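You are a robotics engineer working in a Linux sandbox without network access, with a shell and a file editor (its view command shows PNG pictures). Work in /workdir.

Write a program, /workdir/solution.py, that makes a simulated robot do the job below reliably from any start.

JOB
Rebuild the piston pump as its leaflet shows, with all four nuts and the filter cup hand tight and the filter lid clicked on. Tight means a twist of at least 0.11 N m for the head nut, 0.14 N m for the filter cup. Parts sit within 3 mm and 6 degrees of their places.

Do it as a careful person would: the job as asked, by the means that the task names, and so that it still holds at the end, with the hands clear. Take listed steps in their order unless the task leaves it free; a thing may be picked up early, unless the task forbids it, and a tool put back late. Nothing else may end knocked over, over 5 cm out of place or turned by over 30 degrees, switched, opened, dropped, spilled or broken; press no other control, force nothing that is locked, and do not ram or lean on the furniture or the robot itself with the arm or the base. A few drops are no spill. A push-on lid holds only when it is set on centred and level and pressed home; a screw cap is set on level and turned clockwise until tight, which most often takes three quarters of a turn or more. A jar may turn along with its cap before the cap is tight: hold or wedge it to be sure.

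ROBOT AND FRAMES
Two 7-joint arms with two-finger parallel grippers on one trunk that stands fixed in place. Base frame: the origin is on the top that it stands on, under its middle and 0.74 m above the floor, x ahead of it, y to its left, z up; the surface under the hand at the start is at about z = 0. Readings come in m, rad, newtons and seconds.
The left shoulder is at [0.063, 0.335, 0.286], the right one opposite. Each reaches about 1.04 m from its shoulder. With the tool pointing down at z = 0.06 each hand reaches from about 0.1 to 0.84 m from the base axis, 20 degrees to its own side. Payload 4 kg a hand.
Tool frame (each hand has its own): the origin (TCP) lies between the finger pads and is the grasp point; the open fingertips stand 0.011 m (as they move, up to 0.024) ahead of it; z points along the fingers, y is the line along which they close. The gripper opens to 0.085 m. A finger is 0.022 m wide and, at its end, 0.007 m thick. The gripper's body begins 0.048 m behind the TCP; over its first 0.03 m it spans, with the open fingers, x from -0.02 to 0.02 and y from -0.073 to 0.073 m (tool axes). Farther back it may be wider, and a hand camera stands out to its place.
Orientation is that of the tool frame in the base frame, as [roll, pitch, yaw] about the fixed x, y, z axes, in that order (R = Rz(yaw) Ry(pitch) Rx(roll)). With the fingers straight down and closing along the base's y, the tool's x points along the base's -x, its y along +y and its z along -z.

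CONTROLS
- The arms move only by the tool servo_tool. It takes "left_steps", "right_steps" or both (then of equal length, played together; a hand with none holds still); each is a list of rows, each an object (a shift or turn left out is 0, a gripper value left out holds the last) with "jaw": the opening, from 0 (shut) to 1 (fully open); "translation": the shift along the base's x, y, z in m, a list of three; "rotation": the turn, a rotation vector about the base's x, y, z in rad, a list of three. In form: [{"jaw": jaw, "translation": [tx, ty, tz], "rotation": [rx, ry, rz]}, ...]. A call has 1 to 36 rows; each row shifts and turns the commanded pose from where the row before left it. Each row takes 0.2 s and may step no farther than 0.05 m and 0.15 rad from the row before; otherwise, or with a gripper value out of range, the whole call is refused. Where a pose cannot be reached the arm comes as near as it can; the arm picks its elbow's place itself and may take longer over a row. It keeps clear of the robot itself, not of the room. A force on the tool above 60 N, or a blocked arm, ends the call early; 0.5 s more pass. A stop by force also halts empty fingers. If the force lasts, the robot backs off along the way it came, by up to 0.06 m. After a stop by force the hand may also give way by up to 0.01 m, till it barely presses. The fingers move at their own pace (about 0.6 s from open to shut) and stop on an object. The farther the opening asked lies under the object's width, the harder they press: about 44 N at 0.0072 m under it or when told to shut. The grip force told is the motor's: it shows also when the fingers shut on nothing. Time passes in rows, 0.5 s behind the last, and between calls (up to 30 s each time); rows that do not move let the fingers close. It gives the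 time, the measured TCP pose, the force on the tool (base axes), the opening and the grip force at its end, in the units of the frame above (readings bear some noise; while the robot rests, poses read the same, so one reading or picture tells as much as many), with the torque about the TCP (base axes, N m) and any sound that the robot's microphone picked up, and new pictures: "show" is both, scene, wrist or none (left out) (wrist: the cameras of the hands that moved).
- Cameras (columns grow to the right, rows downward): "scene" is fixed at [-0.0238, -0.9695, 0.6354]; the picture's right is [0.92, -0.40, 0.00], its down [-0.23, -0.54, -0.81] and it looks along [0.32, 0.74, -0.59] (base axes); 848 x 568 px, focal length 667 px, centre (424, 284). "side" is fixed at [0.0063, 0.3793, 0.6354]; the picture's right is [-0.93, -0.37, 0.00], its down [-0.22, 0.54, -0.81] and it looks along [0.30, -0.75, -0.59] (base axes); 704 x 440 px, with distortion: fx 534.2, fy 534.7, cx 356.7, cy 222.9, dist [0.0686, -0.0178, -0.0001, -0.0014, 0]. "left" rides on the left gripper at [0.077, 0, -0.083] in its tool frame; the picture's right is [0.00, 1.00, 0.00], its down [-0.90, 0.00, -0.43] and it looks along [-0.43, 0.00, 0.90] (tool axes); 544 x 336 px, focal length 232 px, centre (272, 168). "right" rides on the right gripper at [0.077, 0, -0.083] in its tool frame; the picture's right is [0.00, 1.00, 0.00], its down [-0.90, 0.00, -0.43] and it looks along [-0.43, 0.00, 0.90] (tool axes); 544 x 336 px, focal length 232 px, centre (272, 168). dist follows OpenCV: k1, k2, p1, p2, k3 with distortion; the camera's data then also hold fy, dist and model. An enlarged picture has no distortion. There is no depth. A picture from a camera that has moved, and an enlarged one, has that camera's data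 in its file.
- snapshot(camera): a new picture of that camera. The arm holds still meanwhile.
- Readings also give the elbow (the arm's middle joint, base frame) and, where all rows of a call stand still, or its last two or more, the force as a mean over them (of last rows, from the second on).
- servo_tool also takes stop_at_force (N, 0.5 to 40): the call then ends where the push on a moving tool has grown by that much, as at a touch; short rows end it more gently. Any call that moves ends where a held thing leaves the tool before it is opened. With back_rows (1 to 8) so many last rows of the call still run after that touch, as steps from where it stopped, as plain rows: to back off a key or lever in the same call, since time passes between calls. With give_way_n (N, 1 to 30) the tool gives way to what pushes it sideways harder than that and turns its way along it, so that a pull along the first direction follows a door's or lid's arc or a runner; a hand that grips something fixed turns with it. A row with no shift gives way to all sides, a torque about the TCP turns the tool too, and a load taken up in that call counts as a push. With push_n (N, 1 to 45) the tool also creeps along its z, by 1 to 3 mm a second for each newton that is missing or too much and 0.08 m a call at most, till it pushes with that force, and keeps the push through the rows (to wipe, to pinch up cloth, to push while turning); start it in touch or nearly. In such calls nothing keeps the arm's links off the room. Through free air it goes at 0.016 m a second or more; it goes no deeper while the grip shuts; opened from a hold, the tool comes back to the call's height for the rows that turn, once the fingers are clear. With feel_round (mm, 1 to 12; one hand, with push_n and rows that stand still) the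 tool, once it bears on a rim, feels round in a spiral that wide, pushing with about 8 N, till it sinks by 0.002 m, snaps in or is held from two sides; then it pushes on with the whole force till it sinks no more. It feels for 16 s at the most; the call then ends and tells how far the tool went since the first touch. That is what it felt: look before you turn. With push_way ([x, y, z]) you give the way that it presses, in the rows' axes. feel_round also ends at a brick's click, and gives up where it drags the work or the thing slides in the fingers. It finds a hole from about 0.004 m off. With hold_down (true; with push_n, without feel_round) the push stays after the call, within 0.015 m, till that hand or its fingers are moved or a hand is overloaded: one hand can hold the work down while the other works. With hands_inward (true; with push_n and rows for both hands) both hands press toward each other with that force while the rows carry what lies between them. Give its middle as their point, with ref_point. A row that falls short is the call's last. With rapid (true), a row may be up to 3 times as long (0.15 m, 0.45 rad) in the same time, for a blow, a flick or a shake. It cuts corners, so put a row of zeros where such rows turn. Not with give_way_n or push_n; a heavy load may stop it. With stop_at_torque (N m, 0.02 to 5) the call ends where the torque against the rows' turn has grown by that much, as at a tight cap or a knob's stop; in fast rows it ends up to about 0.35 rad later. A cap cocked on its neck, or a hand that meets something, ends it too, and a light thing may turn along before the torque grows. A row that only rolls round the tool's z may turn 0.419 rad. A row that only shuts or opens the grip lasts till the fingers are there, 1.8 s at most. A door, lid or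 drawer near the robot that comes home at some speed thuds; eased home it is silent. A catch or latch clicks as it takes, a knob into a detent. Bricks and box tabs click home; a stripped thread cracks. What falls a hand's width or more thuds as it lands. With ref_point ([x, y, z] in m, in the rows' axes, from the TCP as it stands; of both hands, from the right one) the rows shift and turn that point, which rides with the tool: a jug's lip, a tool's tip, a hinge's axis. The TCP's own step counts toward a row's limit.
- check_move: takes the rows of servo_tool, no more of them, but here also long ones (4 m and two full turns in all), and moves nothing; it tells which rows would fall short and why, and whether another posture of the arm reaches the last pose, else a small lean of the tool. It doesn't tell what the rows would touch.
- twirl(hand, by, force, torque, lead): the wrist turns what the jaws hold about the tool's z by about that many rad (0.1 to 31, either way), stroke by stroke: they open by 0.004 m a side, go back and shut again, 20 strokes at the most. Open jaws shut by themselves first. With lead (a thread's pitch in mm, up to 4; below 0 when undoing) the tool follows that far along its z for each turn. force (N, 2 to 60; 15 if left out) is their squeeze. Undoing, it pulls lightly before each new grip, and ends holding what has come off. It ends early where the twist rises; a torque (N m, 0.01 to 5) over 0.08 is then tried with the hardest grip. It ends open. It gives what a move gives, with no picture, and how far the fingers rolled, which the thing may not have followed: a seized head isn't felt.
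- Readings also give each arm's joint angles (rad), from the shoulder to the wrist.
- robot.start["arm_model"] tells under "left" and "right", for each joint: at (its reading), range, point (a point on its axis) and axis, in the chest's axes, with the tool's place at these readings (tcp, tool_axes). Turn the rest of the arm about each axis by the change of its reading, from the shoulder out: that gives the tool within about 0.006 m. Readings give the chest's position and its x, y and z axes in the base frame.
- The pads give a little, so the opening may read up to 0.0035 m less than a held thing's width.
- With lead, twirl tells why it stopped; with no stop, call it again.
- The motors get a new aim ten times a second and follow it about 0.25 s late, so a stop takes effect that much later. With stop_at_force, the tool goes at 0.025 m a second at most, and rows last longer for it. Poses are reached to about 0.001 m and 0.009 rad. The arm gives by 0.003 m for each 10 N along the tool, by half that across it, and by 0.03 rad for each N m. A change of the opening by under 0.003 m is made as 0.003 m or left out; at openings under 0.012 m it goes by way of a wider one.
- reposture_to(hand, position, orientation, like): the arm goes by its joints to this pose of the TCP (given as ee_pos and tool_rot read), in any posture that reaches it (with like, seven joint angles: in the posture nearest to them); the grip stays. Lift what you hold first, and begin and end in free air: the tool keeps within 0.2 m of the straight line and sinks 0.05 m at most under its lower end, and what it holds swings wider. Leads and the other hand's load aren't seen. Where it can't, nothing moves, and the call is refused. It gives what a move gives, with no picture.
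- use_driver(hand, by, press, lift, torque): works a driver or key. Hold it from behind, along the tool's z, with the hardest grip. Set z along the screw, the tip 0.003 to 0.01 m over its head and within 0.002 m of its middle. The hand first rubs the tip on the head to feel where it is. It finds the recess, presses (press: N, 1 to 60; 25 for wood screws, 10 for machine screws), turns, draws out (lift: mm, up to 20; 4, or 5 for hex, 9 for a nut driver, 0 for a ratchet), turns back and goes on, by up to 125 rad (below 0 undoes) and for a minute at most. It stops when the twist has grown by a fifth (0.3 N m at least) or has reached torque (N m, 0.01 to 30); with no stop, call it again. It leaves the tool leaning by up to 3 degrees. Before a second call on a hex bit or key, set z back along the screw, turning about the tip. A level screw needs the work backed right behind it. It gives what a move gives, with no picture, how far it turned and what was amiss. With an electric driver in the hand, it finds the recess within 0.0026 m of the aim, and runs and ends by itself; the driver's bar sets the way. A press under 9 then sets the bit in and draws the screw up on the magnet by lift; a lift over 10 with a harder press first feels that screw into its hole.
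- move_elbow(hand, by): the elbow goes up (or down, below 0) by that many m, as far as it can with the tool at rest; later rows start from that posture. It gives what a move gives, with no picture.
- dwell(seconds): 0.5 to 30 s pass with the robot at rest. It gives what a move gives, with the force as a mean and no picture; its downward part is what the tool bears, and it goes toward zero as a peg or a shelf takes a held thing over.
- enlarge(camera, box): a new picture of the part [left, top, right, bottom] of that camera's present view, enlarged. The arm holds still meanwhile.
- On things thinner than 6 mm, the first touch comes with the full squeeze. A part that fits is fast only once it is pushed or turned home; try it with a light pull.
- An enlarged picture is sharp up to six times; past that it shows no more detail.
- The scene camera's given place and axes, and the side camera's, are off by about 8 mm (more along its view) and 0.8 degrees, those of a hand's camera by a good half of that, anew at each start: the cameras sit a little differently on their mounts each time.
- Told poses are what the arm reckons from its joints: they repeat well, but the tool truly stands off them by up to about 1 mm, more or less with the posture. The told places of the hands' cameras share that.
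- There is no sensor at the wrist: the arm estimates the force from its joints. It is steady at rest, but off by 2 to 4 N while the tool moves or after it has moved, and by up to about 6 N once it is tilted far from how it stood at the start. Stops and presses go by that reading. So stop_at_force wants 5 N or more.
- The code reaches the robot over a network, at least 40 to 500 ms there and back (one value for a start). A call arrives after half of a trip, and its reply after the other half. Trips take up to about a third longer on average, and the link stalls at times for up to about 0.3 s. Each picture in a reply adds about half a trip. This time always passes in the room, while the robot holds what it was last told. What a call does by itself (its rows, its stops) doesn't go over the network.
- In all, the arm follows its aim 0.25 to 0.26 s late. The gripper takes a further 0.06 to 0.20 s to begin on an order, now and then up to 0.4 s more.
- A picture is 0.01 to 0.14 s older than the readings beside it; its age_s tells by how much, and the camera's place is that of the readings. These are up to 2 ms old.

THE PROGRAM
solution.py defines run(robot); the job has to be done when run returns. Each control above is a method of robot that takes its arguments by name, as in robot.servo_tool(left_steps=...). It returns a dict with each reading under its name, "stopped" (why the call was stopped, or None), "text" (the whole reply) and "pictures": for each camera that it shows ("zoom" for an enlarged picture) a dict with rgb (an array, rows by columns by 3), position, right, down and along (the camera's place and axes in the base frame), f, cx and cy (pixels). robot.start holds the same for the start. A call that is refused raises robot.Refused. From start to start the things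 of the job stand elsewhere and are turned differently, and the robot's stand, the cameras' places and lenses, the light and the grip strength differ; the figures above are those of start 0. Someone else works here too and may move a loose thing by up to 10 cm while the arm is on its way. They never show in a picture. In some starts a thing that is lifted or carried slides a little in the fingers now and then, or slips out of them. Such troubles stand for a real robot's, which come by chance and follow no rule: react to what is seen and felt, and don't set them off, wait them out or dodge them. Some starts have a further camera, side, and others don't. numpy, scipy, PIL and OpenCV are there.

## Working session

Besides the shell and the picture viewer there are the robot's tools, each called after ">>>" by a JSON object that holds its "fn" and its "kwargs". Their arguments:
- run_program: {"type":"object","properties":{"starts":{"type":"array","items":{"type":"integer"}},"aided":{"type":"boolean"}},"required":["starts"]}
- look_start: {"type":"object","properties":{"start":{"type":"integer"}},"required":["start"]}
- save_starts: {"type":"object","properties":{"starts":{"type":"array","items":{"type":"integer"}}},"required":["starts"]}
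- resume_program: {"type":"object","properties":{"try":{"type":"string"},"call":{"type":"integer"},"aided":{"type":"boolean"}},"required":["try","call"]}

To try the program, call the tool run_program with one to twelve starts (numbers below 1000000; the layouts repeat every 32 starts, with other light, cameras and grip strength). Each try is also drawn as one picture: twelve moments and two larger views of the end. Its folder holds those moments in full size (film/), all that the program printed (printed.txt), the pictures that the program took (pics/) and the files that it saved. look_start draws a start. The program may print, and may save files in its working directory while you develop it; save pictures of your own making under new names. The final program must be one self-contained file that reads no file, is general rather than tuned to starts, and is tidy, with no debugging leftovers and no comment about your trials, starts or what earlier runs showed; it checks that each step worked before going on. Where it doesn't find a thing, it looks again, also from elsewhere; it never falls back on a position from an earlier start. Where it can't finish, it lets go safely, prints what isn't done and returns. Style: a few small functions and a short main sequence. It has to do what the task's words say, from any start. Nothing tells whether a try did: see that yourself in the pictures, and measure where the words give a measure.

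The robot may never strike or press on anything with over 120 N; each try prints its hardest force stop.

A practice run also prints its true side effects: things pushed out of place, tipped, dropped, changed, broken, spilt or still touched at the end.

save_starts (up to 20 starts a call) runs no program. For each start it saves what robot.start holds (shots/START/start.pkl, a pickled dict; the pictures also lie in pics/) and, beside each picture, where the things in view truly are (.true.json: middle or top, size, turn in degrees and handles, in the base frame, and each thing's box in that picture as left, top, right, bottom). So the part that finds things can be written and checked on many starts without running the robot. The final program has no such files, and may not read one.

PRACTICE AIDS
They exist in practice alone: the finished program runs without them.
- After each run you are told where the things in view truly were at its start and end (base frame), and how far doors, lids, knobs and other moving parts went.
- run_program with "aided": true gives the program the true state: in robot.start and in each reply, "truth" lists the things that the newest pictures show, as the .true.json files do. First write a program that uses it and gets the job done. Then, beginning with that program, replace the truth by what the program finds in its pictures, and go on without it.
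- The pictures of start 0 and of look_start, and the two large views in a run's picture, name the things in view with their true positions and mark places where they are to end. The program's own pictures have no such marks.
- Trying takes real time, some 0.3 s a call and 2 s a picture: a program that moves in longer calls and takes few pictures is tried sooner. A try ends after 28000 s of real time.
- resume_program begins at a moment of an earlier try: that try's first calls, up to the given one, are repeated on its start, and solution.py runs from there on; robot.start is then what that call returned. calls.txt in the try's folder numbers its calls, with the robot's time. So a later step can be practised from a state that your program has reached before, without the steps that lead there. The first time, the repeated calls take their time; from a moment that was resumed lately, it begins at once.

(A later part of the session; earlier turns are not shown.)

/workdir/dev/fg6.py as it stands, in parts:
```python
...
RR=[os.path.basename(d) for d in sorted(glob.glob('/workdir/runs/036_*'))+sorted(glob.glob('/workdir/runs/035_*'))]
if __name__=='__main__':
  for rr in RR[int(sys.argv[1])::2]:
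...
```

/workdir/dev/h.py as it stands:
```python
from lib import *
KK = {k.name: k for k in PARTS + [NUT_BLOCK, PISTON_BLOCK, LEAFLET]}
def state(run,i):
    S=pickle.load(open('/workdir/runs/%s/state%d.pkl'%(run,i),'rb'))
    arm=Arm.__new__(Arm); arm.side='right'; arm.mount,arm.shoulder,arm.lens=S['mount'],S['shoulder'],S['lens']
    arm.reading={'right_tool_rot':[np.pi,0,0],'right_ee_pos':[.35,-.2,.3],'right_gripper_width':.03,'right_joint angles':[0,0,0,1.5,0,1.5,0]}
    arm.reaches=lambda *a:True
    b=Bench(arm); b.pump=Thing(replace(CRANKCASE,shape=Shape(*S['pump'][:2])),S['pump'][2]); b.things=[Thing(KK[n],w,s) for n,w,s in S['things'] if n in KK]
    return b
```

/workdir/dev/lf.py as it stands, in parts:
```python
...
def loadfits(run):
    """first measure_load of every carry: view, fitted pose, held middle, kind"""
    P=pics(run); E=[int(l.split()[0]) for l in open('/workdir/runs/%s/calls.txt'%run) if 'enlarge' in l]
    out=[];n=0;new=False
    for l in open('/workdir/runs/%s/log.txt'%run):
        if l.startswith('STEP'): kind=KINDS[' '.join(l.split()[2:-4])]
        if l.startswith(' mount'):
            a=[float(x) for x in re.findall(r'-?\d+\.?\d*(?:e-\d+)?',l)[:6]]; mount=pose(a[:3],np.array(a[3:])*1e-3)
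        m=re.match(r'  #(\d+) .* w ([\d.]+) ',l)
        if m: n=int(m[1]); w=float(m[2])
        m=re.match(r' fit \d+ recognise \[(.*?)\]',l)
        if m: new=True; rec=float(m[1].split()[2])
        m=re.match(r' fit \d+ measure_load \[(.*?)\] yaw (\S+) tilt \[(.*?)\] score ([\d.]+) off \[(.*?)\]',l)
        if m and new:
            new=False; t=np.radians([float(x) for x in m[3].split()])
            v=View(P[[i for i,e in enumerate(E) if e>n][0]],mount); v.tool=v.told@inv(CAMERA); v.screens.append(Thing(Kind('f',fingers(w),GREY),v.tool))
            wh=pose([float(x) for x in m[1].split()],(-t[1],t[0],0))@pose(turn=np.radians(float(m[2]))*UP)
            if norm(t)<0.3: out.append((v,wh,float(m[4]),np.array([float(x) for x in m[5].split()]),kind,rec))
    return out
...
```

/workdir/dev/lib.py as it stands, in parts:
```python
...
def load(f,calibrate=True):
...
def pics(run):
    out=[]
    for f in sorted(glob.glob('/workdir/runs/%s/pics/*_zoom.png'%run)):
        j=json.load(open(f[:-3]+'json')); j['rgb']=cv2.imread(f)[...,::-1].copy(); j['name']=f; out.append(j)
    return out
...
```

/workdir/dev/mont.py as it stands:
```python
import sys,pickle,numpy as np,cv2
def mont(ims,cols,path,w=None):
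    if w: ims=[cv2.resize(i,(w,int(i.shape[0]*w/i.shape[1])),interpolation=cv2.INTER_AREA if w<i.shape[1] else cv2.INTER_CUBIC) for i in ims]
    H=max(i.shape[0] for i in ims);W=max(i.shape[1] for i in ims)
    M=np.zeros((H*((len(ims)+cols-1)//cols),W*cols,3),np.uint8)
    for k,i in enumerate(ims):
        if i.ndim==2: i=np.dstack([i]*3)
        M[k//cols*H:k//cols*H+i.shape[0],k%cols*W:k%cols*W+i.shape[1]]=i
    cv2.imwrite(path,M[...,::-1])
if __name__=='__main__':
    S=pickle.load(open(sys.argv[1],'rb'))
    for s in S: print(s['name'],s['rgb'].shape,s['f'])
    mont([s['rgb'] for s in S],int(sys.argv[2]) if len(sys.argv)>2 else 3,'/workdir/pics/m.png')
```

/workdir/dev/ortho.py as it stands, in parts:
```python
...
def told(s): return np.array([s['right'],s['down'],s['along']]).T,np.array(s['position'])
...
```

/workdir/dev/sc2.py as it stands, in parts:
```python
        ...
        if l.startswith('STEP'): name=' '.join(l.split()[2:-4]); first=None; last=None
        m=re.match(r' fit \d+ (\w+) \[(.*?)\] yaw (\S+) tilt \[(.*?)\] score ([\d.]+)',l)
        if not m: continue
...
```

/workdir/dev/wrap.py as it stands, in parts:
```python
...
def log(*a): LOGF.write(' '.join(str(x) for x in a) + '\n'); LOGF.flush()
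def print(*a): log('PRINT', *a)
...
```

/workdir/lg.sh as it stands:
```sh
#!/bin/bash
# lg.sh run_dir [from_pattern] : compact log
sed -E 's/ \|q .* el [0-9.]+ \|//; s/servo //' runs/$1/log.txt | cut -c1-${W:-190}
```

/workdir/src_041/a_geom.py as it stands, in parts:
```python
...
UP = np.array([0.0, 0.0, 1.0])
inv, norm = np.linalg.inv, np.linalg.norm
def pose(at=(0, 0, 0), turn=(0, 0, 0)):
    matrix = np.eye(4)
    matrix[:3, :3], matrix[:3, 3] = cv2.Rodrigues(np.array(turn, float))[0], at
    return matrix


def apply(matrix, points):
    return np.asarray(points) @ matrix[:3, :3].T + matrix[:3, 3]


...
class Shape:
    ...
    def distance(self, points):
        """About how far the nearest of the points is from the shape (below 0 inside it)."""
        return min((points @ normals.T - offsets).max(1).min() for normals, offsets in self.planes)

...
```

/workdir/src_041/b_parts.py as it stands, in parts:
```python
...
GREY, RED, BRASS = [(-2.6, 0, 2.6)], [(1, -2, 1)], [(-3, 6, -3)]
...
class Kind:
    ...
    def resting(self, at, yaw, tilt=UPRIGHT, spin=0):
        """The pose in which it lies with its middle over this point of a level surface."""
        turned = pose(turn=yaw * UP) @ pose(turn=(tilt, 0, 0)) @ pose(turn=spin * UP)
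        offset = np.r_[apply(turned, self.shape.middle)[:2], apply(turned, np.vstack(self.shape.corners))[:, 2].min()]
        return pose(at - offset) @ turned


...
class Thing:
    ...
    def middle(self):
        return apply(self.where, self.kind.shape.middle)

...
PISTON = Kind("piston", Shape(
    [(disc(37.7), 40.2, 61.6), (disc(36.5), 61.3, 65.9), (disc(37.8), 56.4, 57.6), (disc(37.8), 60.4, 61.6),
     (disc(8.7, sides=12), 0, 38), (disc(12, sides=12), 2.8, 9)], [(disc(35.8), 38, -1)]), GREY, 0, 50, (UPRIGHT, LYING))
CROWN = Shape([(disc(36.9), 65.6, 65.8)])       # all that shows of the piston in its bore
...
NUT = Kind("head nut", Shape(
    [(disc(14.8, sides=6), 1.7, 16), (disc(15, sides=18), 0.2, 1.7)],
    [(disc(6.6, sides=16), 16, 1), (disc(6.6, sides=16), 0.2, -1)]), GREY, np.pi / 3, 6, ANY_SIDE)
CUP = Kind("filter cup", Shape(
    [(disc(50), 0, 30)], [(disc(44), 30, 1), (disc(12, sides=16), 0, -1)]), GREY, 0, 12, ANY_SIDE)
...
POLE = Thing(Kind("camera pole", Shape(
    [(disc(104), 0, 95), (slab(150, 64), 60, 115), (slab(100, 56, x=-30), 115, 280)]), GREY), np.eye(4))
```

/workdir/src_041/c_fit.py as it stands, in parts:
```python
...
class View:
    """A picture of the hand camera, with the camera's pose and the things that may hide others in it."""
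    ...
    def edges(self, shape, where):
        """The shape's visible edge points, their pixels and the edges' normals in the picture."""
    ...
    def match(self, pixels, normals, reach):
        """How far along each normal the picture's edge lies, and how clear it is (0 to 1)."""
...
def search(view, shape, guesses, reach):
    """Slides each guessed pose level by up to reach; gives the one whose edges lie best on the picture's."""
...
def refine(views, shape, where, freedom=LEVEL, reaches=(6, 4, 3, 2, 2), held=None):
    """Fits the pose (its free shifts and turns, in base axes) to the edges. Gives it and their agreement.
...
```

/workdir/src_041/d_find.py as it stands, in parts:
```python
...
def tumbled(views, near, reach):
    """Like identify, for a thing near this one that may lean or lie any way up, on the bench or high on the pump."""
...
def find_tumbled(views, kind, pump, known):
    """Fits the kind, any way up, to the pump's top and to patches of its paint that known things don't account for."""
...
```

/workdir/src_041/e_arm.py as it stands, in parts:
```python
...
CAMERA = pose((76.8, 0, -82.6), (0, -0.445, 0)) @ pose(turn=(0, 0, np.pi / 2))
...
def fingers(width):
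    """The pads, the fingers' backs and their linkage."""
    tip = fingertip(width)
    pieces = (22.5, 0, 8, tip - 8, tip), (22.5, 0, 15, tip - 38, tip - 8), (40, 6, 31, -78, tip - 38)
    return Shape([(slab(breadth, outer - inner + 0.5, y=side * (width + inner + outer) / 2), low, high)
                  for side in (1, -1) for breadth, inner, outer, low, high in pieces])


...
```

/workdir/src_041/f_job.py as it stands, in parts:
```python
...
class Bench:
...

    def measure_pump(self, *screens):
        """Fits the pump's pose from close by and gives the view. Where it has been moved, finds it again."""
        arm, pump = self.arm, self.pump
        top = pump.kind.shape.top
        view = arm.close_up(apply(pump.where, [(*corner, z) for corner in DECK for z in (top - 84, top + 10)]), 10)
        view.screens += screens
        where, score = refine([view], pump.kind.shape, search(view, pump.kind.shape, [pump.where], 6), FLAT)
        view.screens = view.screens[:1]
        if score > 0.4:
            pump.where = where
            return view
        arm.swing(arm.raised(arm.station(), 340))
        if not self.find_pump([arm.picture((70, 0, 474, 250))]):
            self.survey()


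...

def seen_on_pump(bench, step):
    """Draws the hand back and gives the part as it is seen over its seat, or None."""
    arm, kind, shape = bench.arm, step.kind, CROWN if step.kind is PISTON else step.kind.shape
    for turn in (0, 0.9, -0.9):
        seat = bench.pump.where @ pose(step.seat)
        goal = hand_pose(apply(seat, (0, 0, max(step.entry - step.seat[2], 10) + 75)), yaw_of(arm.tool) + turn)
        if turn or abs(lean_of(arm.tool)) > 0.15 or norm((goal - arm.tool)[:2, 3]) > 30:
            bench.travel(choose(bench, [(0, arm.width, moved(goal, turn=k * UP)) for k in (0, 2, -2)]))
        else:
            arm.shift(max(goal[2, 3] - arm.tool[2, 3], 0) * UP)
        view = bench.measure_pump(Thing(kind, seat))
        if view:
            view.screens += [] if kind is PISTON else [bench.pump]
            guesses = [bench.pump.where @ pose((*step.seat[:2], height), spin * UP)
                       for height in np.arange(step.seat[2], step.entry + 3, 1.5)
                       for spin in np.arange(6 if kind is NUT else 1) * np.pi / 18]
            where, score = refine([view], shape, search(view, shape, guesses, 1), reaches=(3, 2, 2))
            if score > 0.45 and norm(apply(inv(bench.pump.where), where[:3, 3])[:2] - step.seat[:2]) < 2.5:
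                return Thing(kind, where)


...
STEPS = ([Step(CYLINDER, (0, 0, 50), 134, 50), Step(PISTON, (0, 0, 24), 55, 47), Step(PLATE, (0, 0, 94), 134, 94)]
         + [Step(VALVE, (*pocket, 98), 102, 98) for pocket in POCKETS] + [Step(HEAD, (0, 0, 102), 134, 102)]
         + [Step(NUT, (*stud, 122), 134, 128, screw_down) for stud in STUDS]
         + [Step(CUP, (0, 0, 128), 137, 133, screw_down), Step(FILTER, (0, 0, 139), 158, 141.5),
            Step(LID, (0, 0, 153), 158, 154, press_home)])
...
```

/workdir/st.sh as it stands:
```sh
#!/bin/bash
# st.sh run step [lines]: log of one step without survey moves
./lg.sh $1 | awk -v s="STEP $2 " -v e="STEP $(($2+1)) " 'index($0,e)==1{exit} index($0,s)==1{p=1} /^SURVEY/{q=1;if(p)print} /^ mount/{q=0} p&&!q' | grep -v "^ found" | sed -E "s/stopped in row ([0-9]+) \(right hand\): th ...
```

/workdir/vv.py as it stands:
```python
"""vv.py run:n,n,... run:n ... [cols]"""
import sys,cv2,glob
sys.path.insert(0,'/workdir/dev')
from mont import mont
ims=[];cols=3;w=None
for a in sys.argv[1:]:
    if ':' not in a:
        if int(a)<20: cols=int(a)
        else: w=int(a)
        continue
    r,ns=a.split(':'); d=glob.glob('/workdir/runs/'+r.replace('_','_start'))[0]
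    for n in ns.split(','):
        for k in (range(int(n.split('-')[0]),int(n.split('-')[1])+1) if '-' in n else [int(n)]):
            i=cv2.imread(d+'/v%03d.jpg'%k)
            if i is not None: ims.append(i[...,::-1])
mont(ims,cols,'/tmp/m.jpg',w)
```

View /tmp/m.jpg

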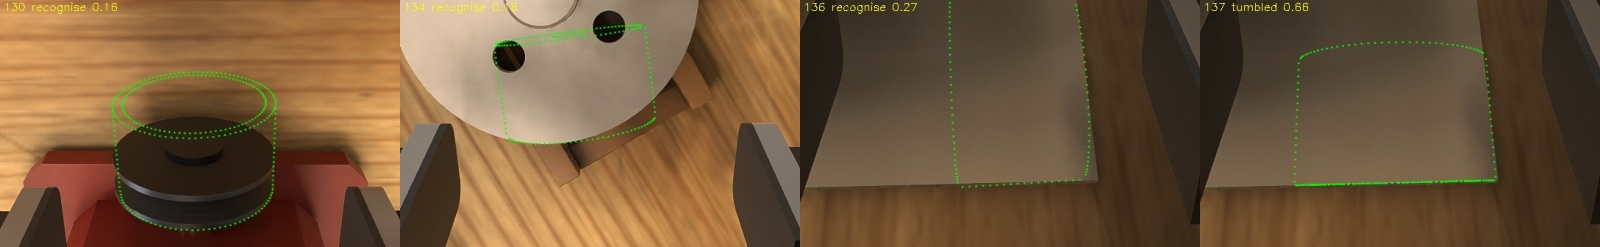

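View /workdir/runs/041_start142/film.png

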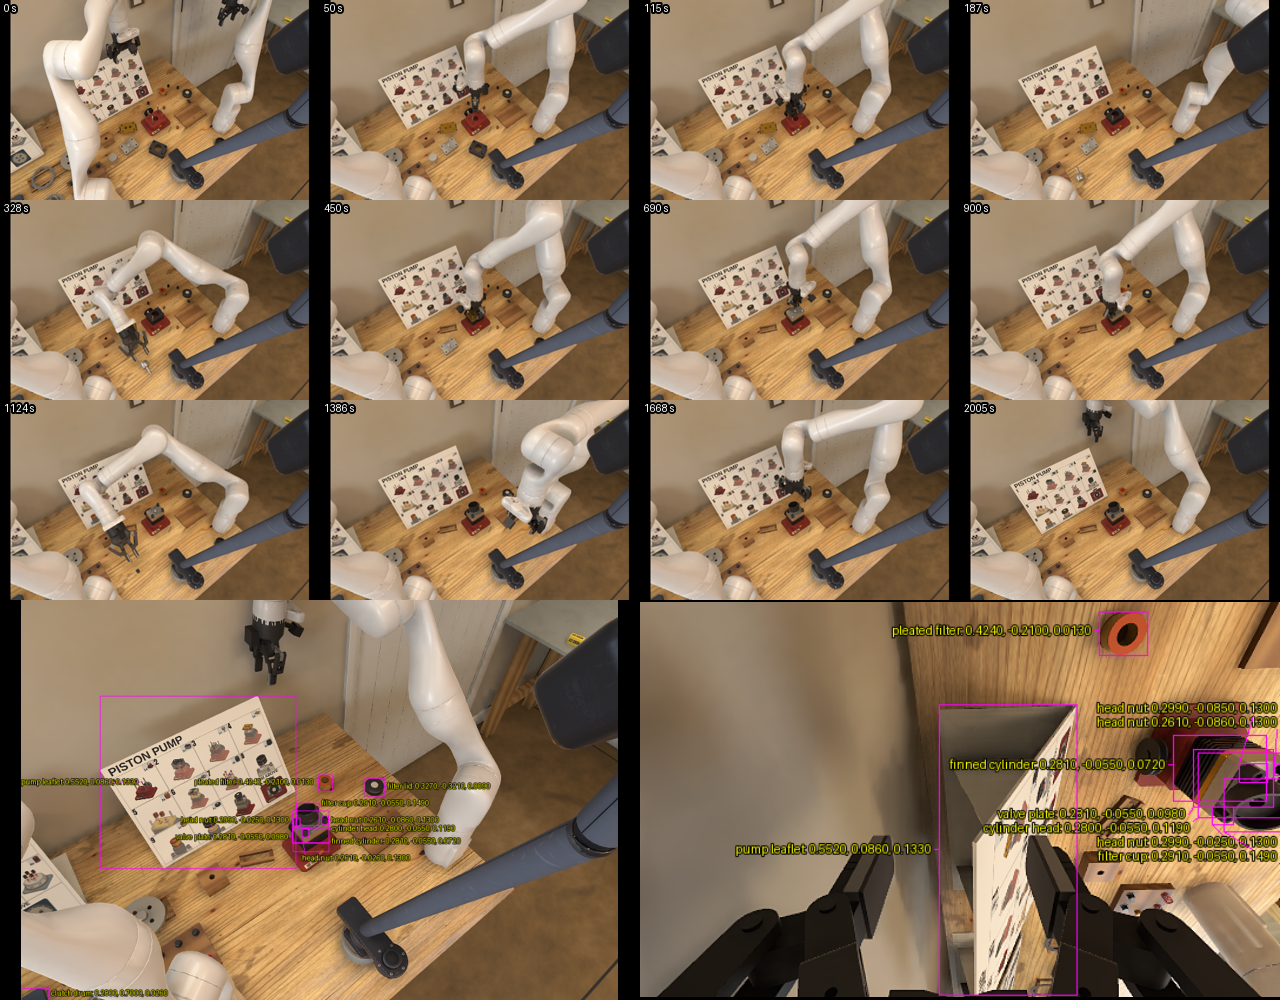

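```bash
cd /workdir/dev; cat > sp.py <<'E'
from h import *
def pumpviews(run):
    """every seen_on_pump fit: step index, view, pump pose, logged pose, score"""
    P=sorted(glob.glob('/workdir/runs/%s/pics/*_zoom.png'%run)); E=[int(l.split()[0]) for l in open('/workdir/runs/%s/calls.txt'%run) if 'enlarge' in l]
    out=[]
    for l in open('/workdir/runs/%s/log.txt'%run):
        if l.startswith('STEP'): i=int(l.split()[1]); b=state(run,i)
        m=re.match(r'  #(\d+) .* w ([\d.]+) ',l)
        if m: n=int(m[1]); w=float(m[2])
        m=re.match(r' fit \d+ (\w+) \[(.*?)\] yaw (\S+) tilt \[(.*?)\] score ([\d.]+)',l)
        if not m: continue
        wh=pose([float(x) for x in m[2].split()],np.radians(float(m[3]))*UP)
        if m[1]=='measure_pump': pump=Thing(b.pump.kind,wh)
        if m[1]=='seen_on_pump':
            f=P[[k for k,e in enumerate(E) if e>n][0]]; j=json.load(open(f[:-3]+'json')); j['rgb']=cv2.imread(f)[...,::-1].copy()
            v=View(j,b.arm.mount); v.tool=v.told@inv(CAMERA); v.screens.append(Thing(Kind('f',fingers(w),GREY),v.tool))
            if STEPS[i].kind is not PISTON: v.screens.append(pump)
            out.append((i,v,pump,wh,float(m[5])))
    return out
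def draw(v,shape,w,txt=''):
    im=v.rgb.astype(np.uint8).copy()
    for p in v.edges(shape,w)[1]: cv2.circle(im,tuple((p*16).round().astype(int).tolist()),12,(0,255,0),-1,cv2.LINE_AA,4)
    cv2.putText(im,txt,(4,16),0,0.6,(255,255,0)); return im
if __name__=='__main__':
    F=[f for f in pumpviews('041_start142') if f[0]==10]; V=[f[1] for f in F]; pump=F[-1][2]; ims=[]
    for vs in (V,V[:1],V[1:2],V[2:]):
        t0=time.time(); t=tumbled(vs,Thing(CUP,pump.where@pose((0,0,128))),25); print(t.middle,t.tilt,t.foot,t.score,time.time()-t0); ims.append(draw(vs[0],CUP.shape,t.where,'%.2f'%t.score))
    D=pickle.load(open('/workdir/runs/041_start142/survey3.pkl','rb')); S=[View(s,D['mount']) for s in D['shots']]
    for v in S: v.screens+=[pump,POLE]
    print([(t.middle,t.tilt,t.score) for t in find_tumbled(S,CUP,pump,[])][-2:])
    for lv in (122,138): t=tumbled(S,Thing(CUP,CUP.resting((*pump.middle[:2],lv),0)),32); print(lv,t.middle,t.tilt,t.foot,t.score,pump.distance([t.middle]))
    cv2.imwrite('/tmp/m.jpg',np.hstack([cv2.resize(i,(400,247)) for i in ims])[...,::-1])
E
python sp.py
```

```text
[290.29 -56.48 149.04] 0.39404996373803014 125.59192125224742 0.7401282344510753 4.4490721225738525
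[290.46 -56.92 148.54] 0.39463457690368486 125.07958778456839 0.7668434758194557 1.7071187496185303
[293.69 -59.07 151.37] 2.7270255043748315 127.57514114528416 0.5383236018722275 1.6226105690002441
[290.11 -56.38 148.61] 0.3952823356692956 125.17349507109837 0.8278510664372184 1.6258106231689453
[(array([577.64, 247.86,  -6.72]), np.float64(0.17085786435045858), np.float64(0.21094511790835516)), (array([ 594.02, -792.87,   27.25]), np.float64(1.7323778899628797), np.float64(0.5706465586320922))]
122 [290.59 -56.78 148.78] 0.3900650221209423 125.42142245639951 0.7275627545547342 12.279218655894994
138 [293.34 -59.37 160.01] 2.697025642112307 135.72943457236667 0.33256697648509337 22.00728845707647
```

```bash
cd /workdir/dev; cat > sp2.py <<'E'
from sp import *
import collections
R=collections.defaultdict(list)
for d in sorted(glob.glob('/workdir/runs/041_*')):
    run=os.path.basename(d); seen=collections.Counter()
    for i,v,pump,wh,sc in pumpviews(run):
        step=STEPS[i]; kind=step.kind; shape=CROWN if kind is PISTON else kind.shape; t0=time.time()
        fits=[refine([v],shape,search(v,shape,[pump.where@pose((*step.seat[:2],h),s*UP) for s in np.arange(6 if kind is NUT else 1)*np.pi/18],1),reaches=(3,2,2)) for h in np.arange(step.seat[2],step.entry+3,1.5)]
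        w,s=max(fits,key=lambda f:f[1]); dt=time.time()-t0
        exp=step.release if step.fasten and not seen[i] else step.seat[2]; seen[i]+=1
        a=apply(inv(pump.where),w[:3,3])-(*step.seat[:2],exp); o=apply(inv(pump.where),wh[:3,3])-(*step.seat[:2],exp)
        R[kind.name].append((o[2],a[2],sc,s,dt,norm(a[:2])))
        if abs(a[2])>2.2 or abs(o[2])>2.2 or norm(a[:2])>1.8: print(run,i,kind.name,'old',o,sc,'new',a,'%.2f'%s)
for k,r in R.items():
    r=np.array(r); print('%-16s'%k,len(r),'z old %.2f±%.2f new %.2f±%.2f  score old %.2f new %.2f (min %.2f) dt %.2f'%(r[:,0].mean(),r[:,0].std(),r[:,1].mean(),r[:,1].std(),r[:,2].mean(),r[:,3].mean(),r[:,3].min(),r[:,4].mean()))
E
python sp2.py
```

```text
041_start128 1 piston old [-1.54  0.93 -1.83] 0.73 new [3.64 0.38 9.47] 0.88
041_start128 8 head nut old [-1.36 -0.02  2.56] 0.71 new [-1.06 -0.03  2.03] 0.73
041_start131 6 head nut old [-0.98 -0.37  2.23] 0.72 new [-0.87 -0.37  2.02] 0.72
041_start131 8 head nut old [-1.49 -0.09  3.06] 0.73 new [-1.21 -0.1   2.53] 0.73
041_start136 1 piston old [ 1.11 -0.05 -1.31] 0.74 new [-3.53  0.28 10.44] 0.81
041_start142 1 piston old [ 1.06  0.3  -1.85] 0.72 new [-3.58  0.82 10.04] 0.86
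041_start142 7 head nut old [-0.59  1.    2.48] 0.75 new [-0.57  0.97  2.42] 0.75
041_start142 10 filter cup old [-0.31  0.68  4.  ] 0.13 new [ 0.97 -0.95 -4.9 ] 0.14
041_start142 10 filter cup old [0.23 0.57 2.54] 0.18 new [ 0.38  0.09 -0.25] 0.19
041_start142 10 filter cup old [ 0.01 -0.57  6.54] 0.18 new [ 0.22  1.23 10.18] 0.19
041_start149 2 valve plate old [-0.2   0.38 25.49] 0.76 new [-0.2   0.38 25.48] 0.76
041_start155 1 piston old [-1.6  -0.   -2.14] 0.71 new [3.46 0.44 9.16] 0.86
041_start155 3 disc valve old [0.81 0.68 2.41] 0.68 new [0.45 0.69 1.69] 0.70
041_start155 4 disc valve old [1.18 0.56 3.31] 0.64 new [0.14 0.28 1.18] 0.66
041_start155 7 head nut old [-0.85 -0.5   2.37] 0.72 new [-0.74 -0.49  2.15] 0.73
041_start157 1 piston old [ 1.32  0.36 -2.02] 0.7 new [-3.42  0.19  8.81] 0.84
finned cylinder  12 z old -0.36±0.33 new -0.35±0.32  score old 0.83 new 0.83 (min 0.79) dt 0.54
piston           12 z old -0.93±0.85 new 3.82±4.89  score old 0.81 new 0.86 (min 0.81) dt 0.17
valve plate      13 z old 2.06±6.77 new 2.08±6.76  score old 0.81 new 0.81 (min 0.76) dt 0.34
disc valve       25 z old 0.81±0.86 new 0.66±0.62  score old 0.69 new 0.70 (min 0.62) dt 0.14
cylinder head    12 z old 0.22±0.33 new 0.22±0.33  score old 0.70 new 0.70 (min 0.65) dt 0.41
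head nut         96 z old 1.40±0.60 new 1.30±0.60  score old 0.73 new 0.73 (min 0.65) dt 0.35
filter cup       25 z old 0.38±1.63 new 0.06±2.30  score old 0.65 new 0.65 (min 0.14) dt 0.21
pleated filter   11 z old -0.58±0.53 new -0.60±0.52  score old 0.76 new 0.76 (min 0.71) dt 0.41
filter lid       22 z old 0.26±0.47 new 0.26±0.47  score old 0.85 new 0.85 (min 0.78) dt 0.18
```

```bash
cd /workdir; python vv.py 041_155:45,47,48,49,58,60 6 266; W=150 ./st.sh 041_start155 4 200 | tail -n +61 | grep -v "measure_load" | cut -c1-110 | head -60
```

```text
 #209 290.3 9 sf7 [280.3 -42.3 135.6] F [2.2, 1.0, -0.9] Mz -0.02 w 14.8 28.6 STOP9 force
 #211 291.6 1 [279.8 -43. 140.6] F [1.7, 1.6, -1.7] Mz -0.1 w 14.8 29.4
 #213 292.8 1 [280.3 -41.8 140.2] F [1.8, 0.6, -1.7] Mz -0.11 w 14.8 28.5
 #215 294.1 1 [280.3 -41.8 141.2] F [2.1, 1.3, -1.9] Mz -0.11 w 14.8 28.9
 #217 295.4 1 [279.9 -42.8 141.1] F [1.6, 1.6, -1.0] Mz -0.07 w 14.8 29.0
 #219 298.2 9 sf7 [280.3 -43. 134.7] F [0.6, 0.2, 4.4] Mz 0.06 w 14.8 29.2
 #221 299.5 1 sf12 [280. -43.1 131.4] F [1.0, -0.9, 6.6] Mz 0.01 w 14.8 28.6
 #222 301.2 7 sf7 [280. -43.1 131.5] F [1.5, 0.9, 0.8] Mz -0.03 w 14.8 28.6 STOP5 force
 #224 302.4 1 [280.1 -43.2 136.5] F [2.1, 1.7, -1.8] Mz -0.1 w 14.8 28.9
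 #226 303.7 1 [280.6 -42.3 136.5] F [2.9, 1.6, -1.5] Mz -0.05 w 14.8 28.7
 #228 304.9 1 [279.3 -42.1 136.3] F [4.2, 1.2, -1.1] Mz -0.09 w 14.8 28.6
 #230 306.2 1 [279.6 -42. 136.1] F [4.5, 0.9, 0.1] Mz -0.11 w 14.8 28.6
 #232 307.5 1 [280.7 -42.5 136.4] F [3.2, 1.0, 0.9] Mz -0.09 w 14.8 28.5
 #233 309.5 9 sf7 [280.8 -43. 134.6] F [2.6, 0.4, 1.4] Mz -0.03 w 14.8 28.4 STOP7 force
 #235 310.7 1 [280.4 -43.1 139.8] F [3.4, 0.9, 0.4] Mz 0.02 w 14.8 29.0
 #237 312.0 1 [280. -42.1 139.4] F [3.2, 0.5, 0.9] Mz 0.11 w 14.8 29.2
 #239 314.9 9 sf7 [280.2 -42.4 131.7] F [2.0, -2.1, 1.2] Mz -0.02 w 14.8 28.8
 #240 316.5 7 sf7 [280.3 -42.5 131.7] F [1.8, -1.1, 0.9] Mz -0.01 w 14.8 28.6 STOP5 force
 #242 317.8 1 [280.4 -41.6 137. ] F [1.1, -0.4, -0.8] Mz -0.05 w 14.8 29.1
 #244 319.1 1 [279.8 -42.5 137.1] F [0.5, -0.3, -1.1] Mz -0.07 w 14.8 28.5
 #246 320.4 1 [280. -42.6 137. ] F [0.2, -0.2, -1.0] Mz -0.07 w 14.8 28.3
PRINT Trouble: the disc valve does not go into its place.
 #250 325.1 7 [121.1 127.1 180.7] F [1.3, -0.2, 0.0] Mz -0.01 w 14.8 29.0
 #251 331.5 3 sf14 [119.4 127.5 55. ] F [0.1, -0.1, -1.0] Mz -0.03 w 14.8 28.6
 #253 335.5 14 sf9 [119.1 127.1 33.6] F [1.3, -0.5, 0.6] Mz -0.04 w 14.8 29.3 STOP14 force
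 #254 336.8 2 [119.1 127.1 33.5] F [1.5, 0.0, -0.1] Mz -0.04 w 23.6 0.0
 #255 338.8 7 [119.2 126.7 94.2] F [0.6, -0.5, -2.1] Mz -0.09 w 23.6 0.3
SURVEY
 mount [-5.64 -1.24 5.83] [-9.35 -4.11 8.89] pump [280.4 -53.82 0. ] yaw -90.2 tilt [0. 0.]
 #295 431.7 7 [123.8 128. 161.5] F [2.5, -0.4, -1.6] Mz 0.0 w 26.8 0.1
 #296 434.7 2 sf14 [123.8 128.6 100.8] F [0.2, 0.4, -1.4] Mz -0.06 w 26.8 0.0
 fit hover disc valve [119.02 128.94 0. ] yaw -2.8 tilt [0. 0.] moved [ -4.87 0.56 -11.5 ] score 0.80 SIDE 0 [
 fit 104 recognise [118.59 129.13 -1. ] yaw -3.3 tilt [0. 0.] score 0.82 
 #299 439.0 2 sf12 [118.3 128.2 55. ] F [1.1, -0.7, -0.7] Mz -0.06 w 26.8 0.0
 #300 440.9 6 sf8 [118.6 128.1 30.5] F [1.4, 0.0, -0.9] Mz 0.01 w 26.8 0.1
 #301 442.1 2 [118.5 128. 30.2] F [1.4, -0.2, -0.5] Mz 0.01 w 14.8 28.8
 #303 443.6 3 [118.7 127.4 70.7] F [0.5, 1.3, -0.9] Mz -0.12 w 14.8 29.4
 #305 446.8 11 [280.8 8.2 181.2] F [1.3, 0.4, -2.9] Mz -0.02 w 14.8 28.8
 fit 106 measure_pump [280.78 -53.19 0. ] yaw -89.7 tilt [0. 0.] score 0.62 
 #308 448.4 2 [280. -42.1 179.3] F [2.2, 0.6, -1.0] Mz -0.03 w 14.8 28.1
 #309 450.9 2 sf10 [279.9 -43. 135.8] F [0.4, -0.5, 2.3] Mz 0.04 w 14.8 28.7
 #311 453.7 9 sf7 [280.4 -42.3 128.2] F [-0.2, -2.1, 0.6] Mz 0.08 w 14.8 28.8
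 #312 455.5 4 sf7 [280.5 -42.1 128.1] F [-0.2, -2.4, 1.6] Mz 0.09 w 14.8 28.1 STOP4 force
 #314 457.2 2 [280.6 -42. 128. ] F [-0.2, -2.2, 0.7] Mz 0.09 w 23.6 0.0
 #315 458.3 2 [280.3 -42.6 183.3] F [1.0, -1.0, -2.1] Mz 0.11 w 23.6 0.1
 fit 109 measure_pump [280.37 -53.01 0. ] yaw -89.8 tilt [0. 0.] score 0.58 
 fit 110 seen_on_pump [280.91 -41.8 99.12] yaw -87.5 tilt [0. 0.] score 0.65 
```

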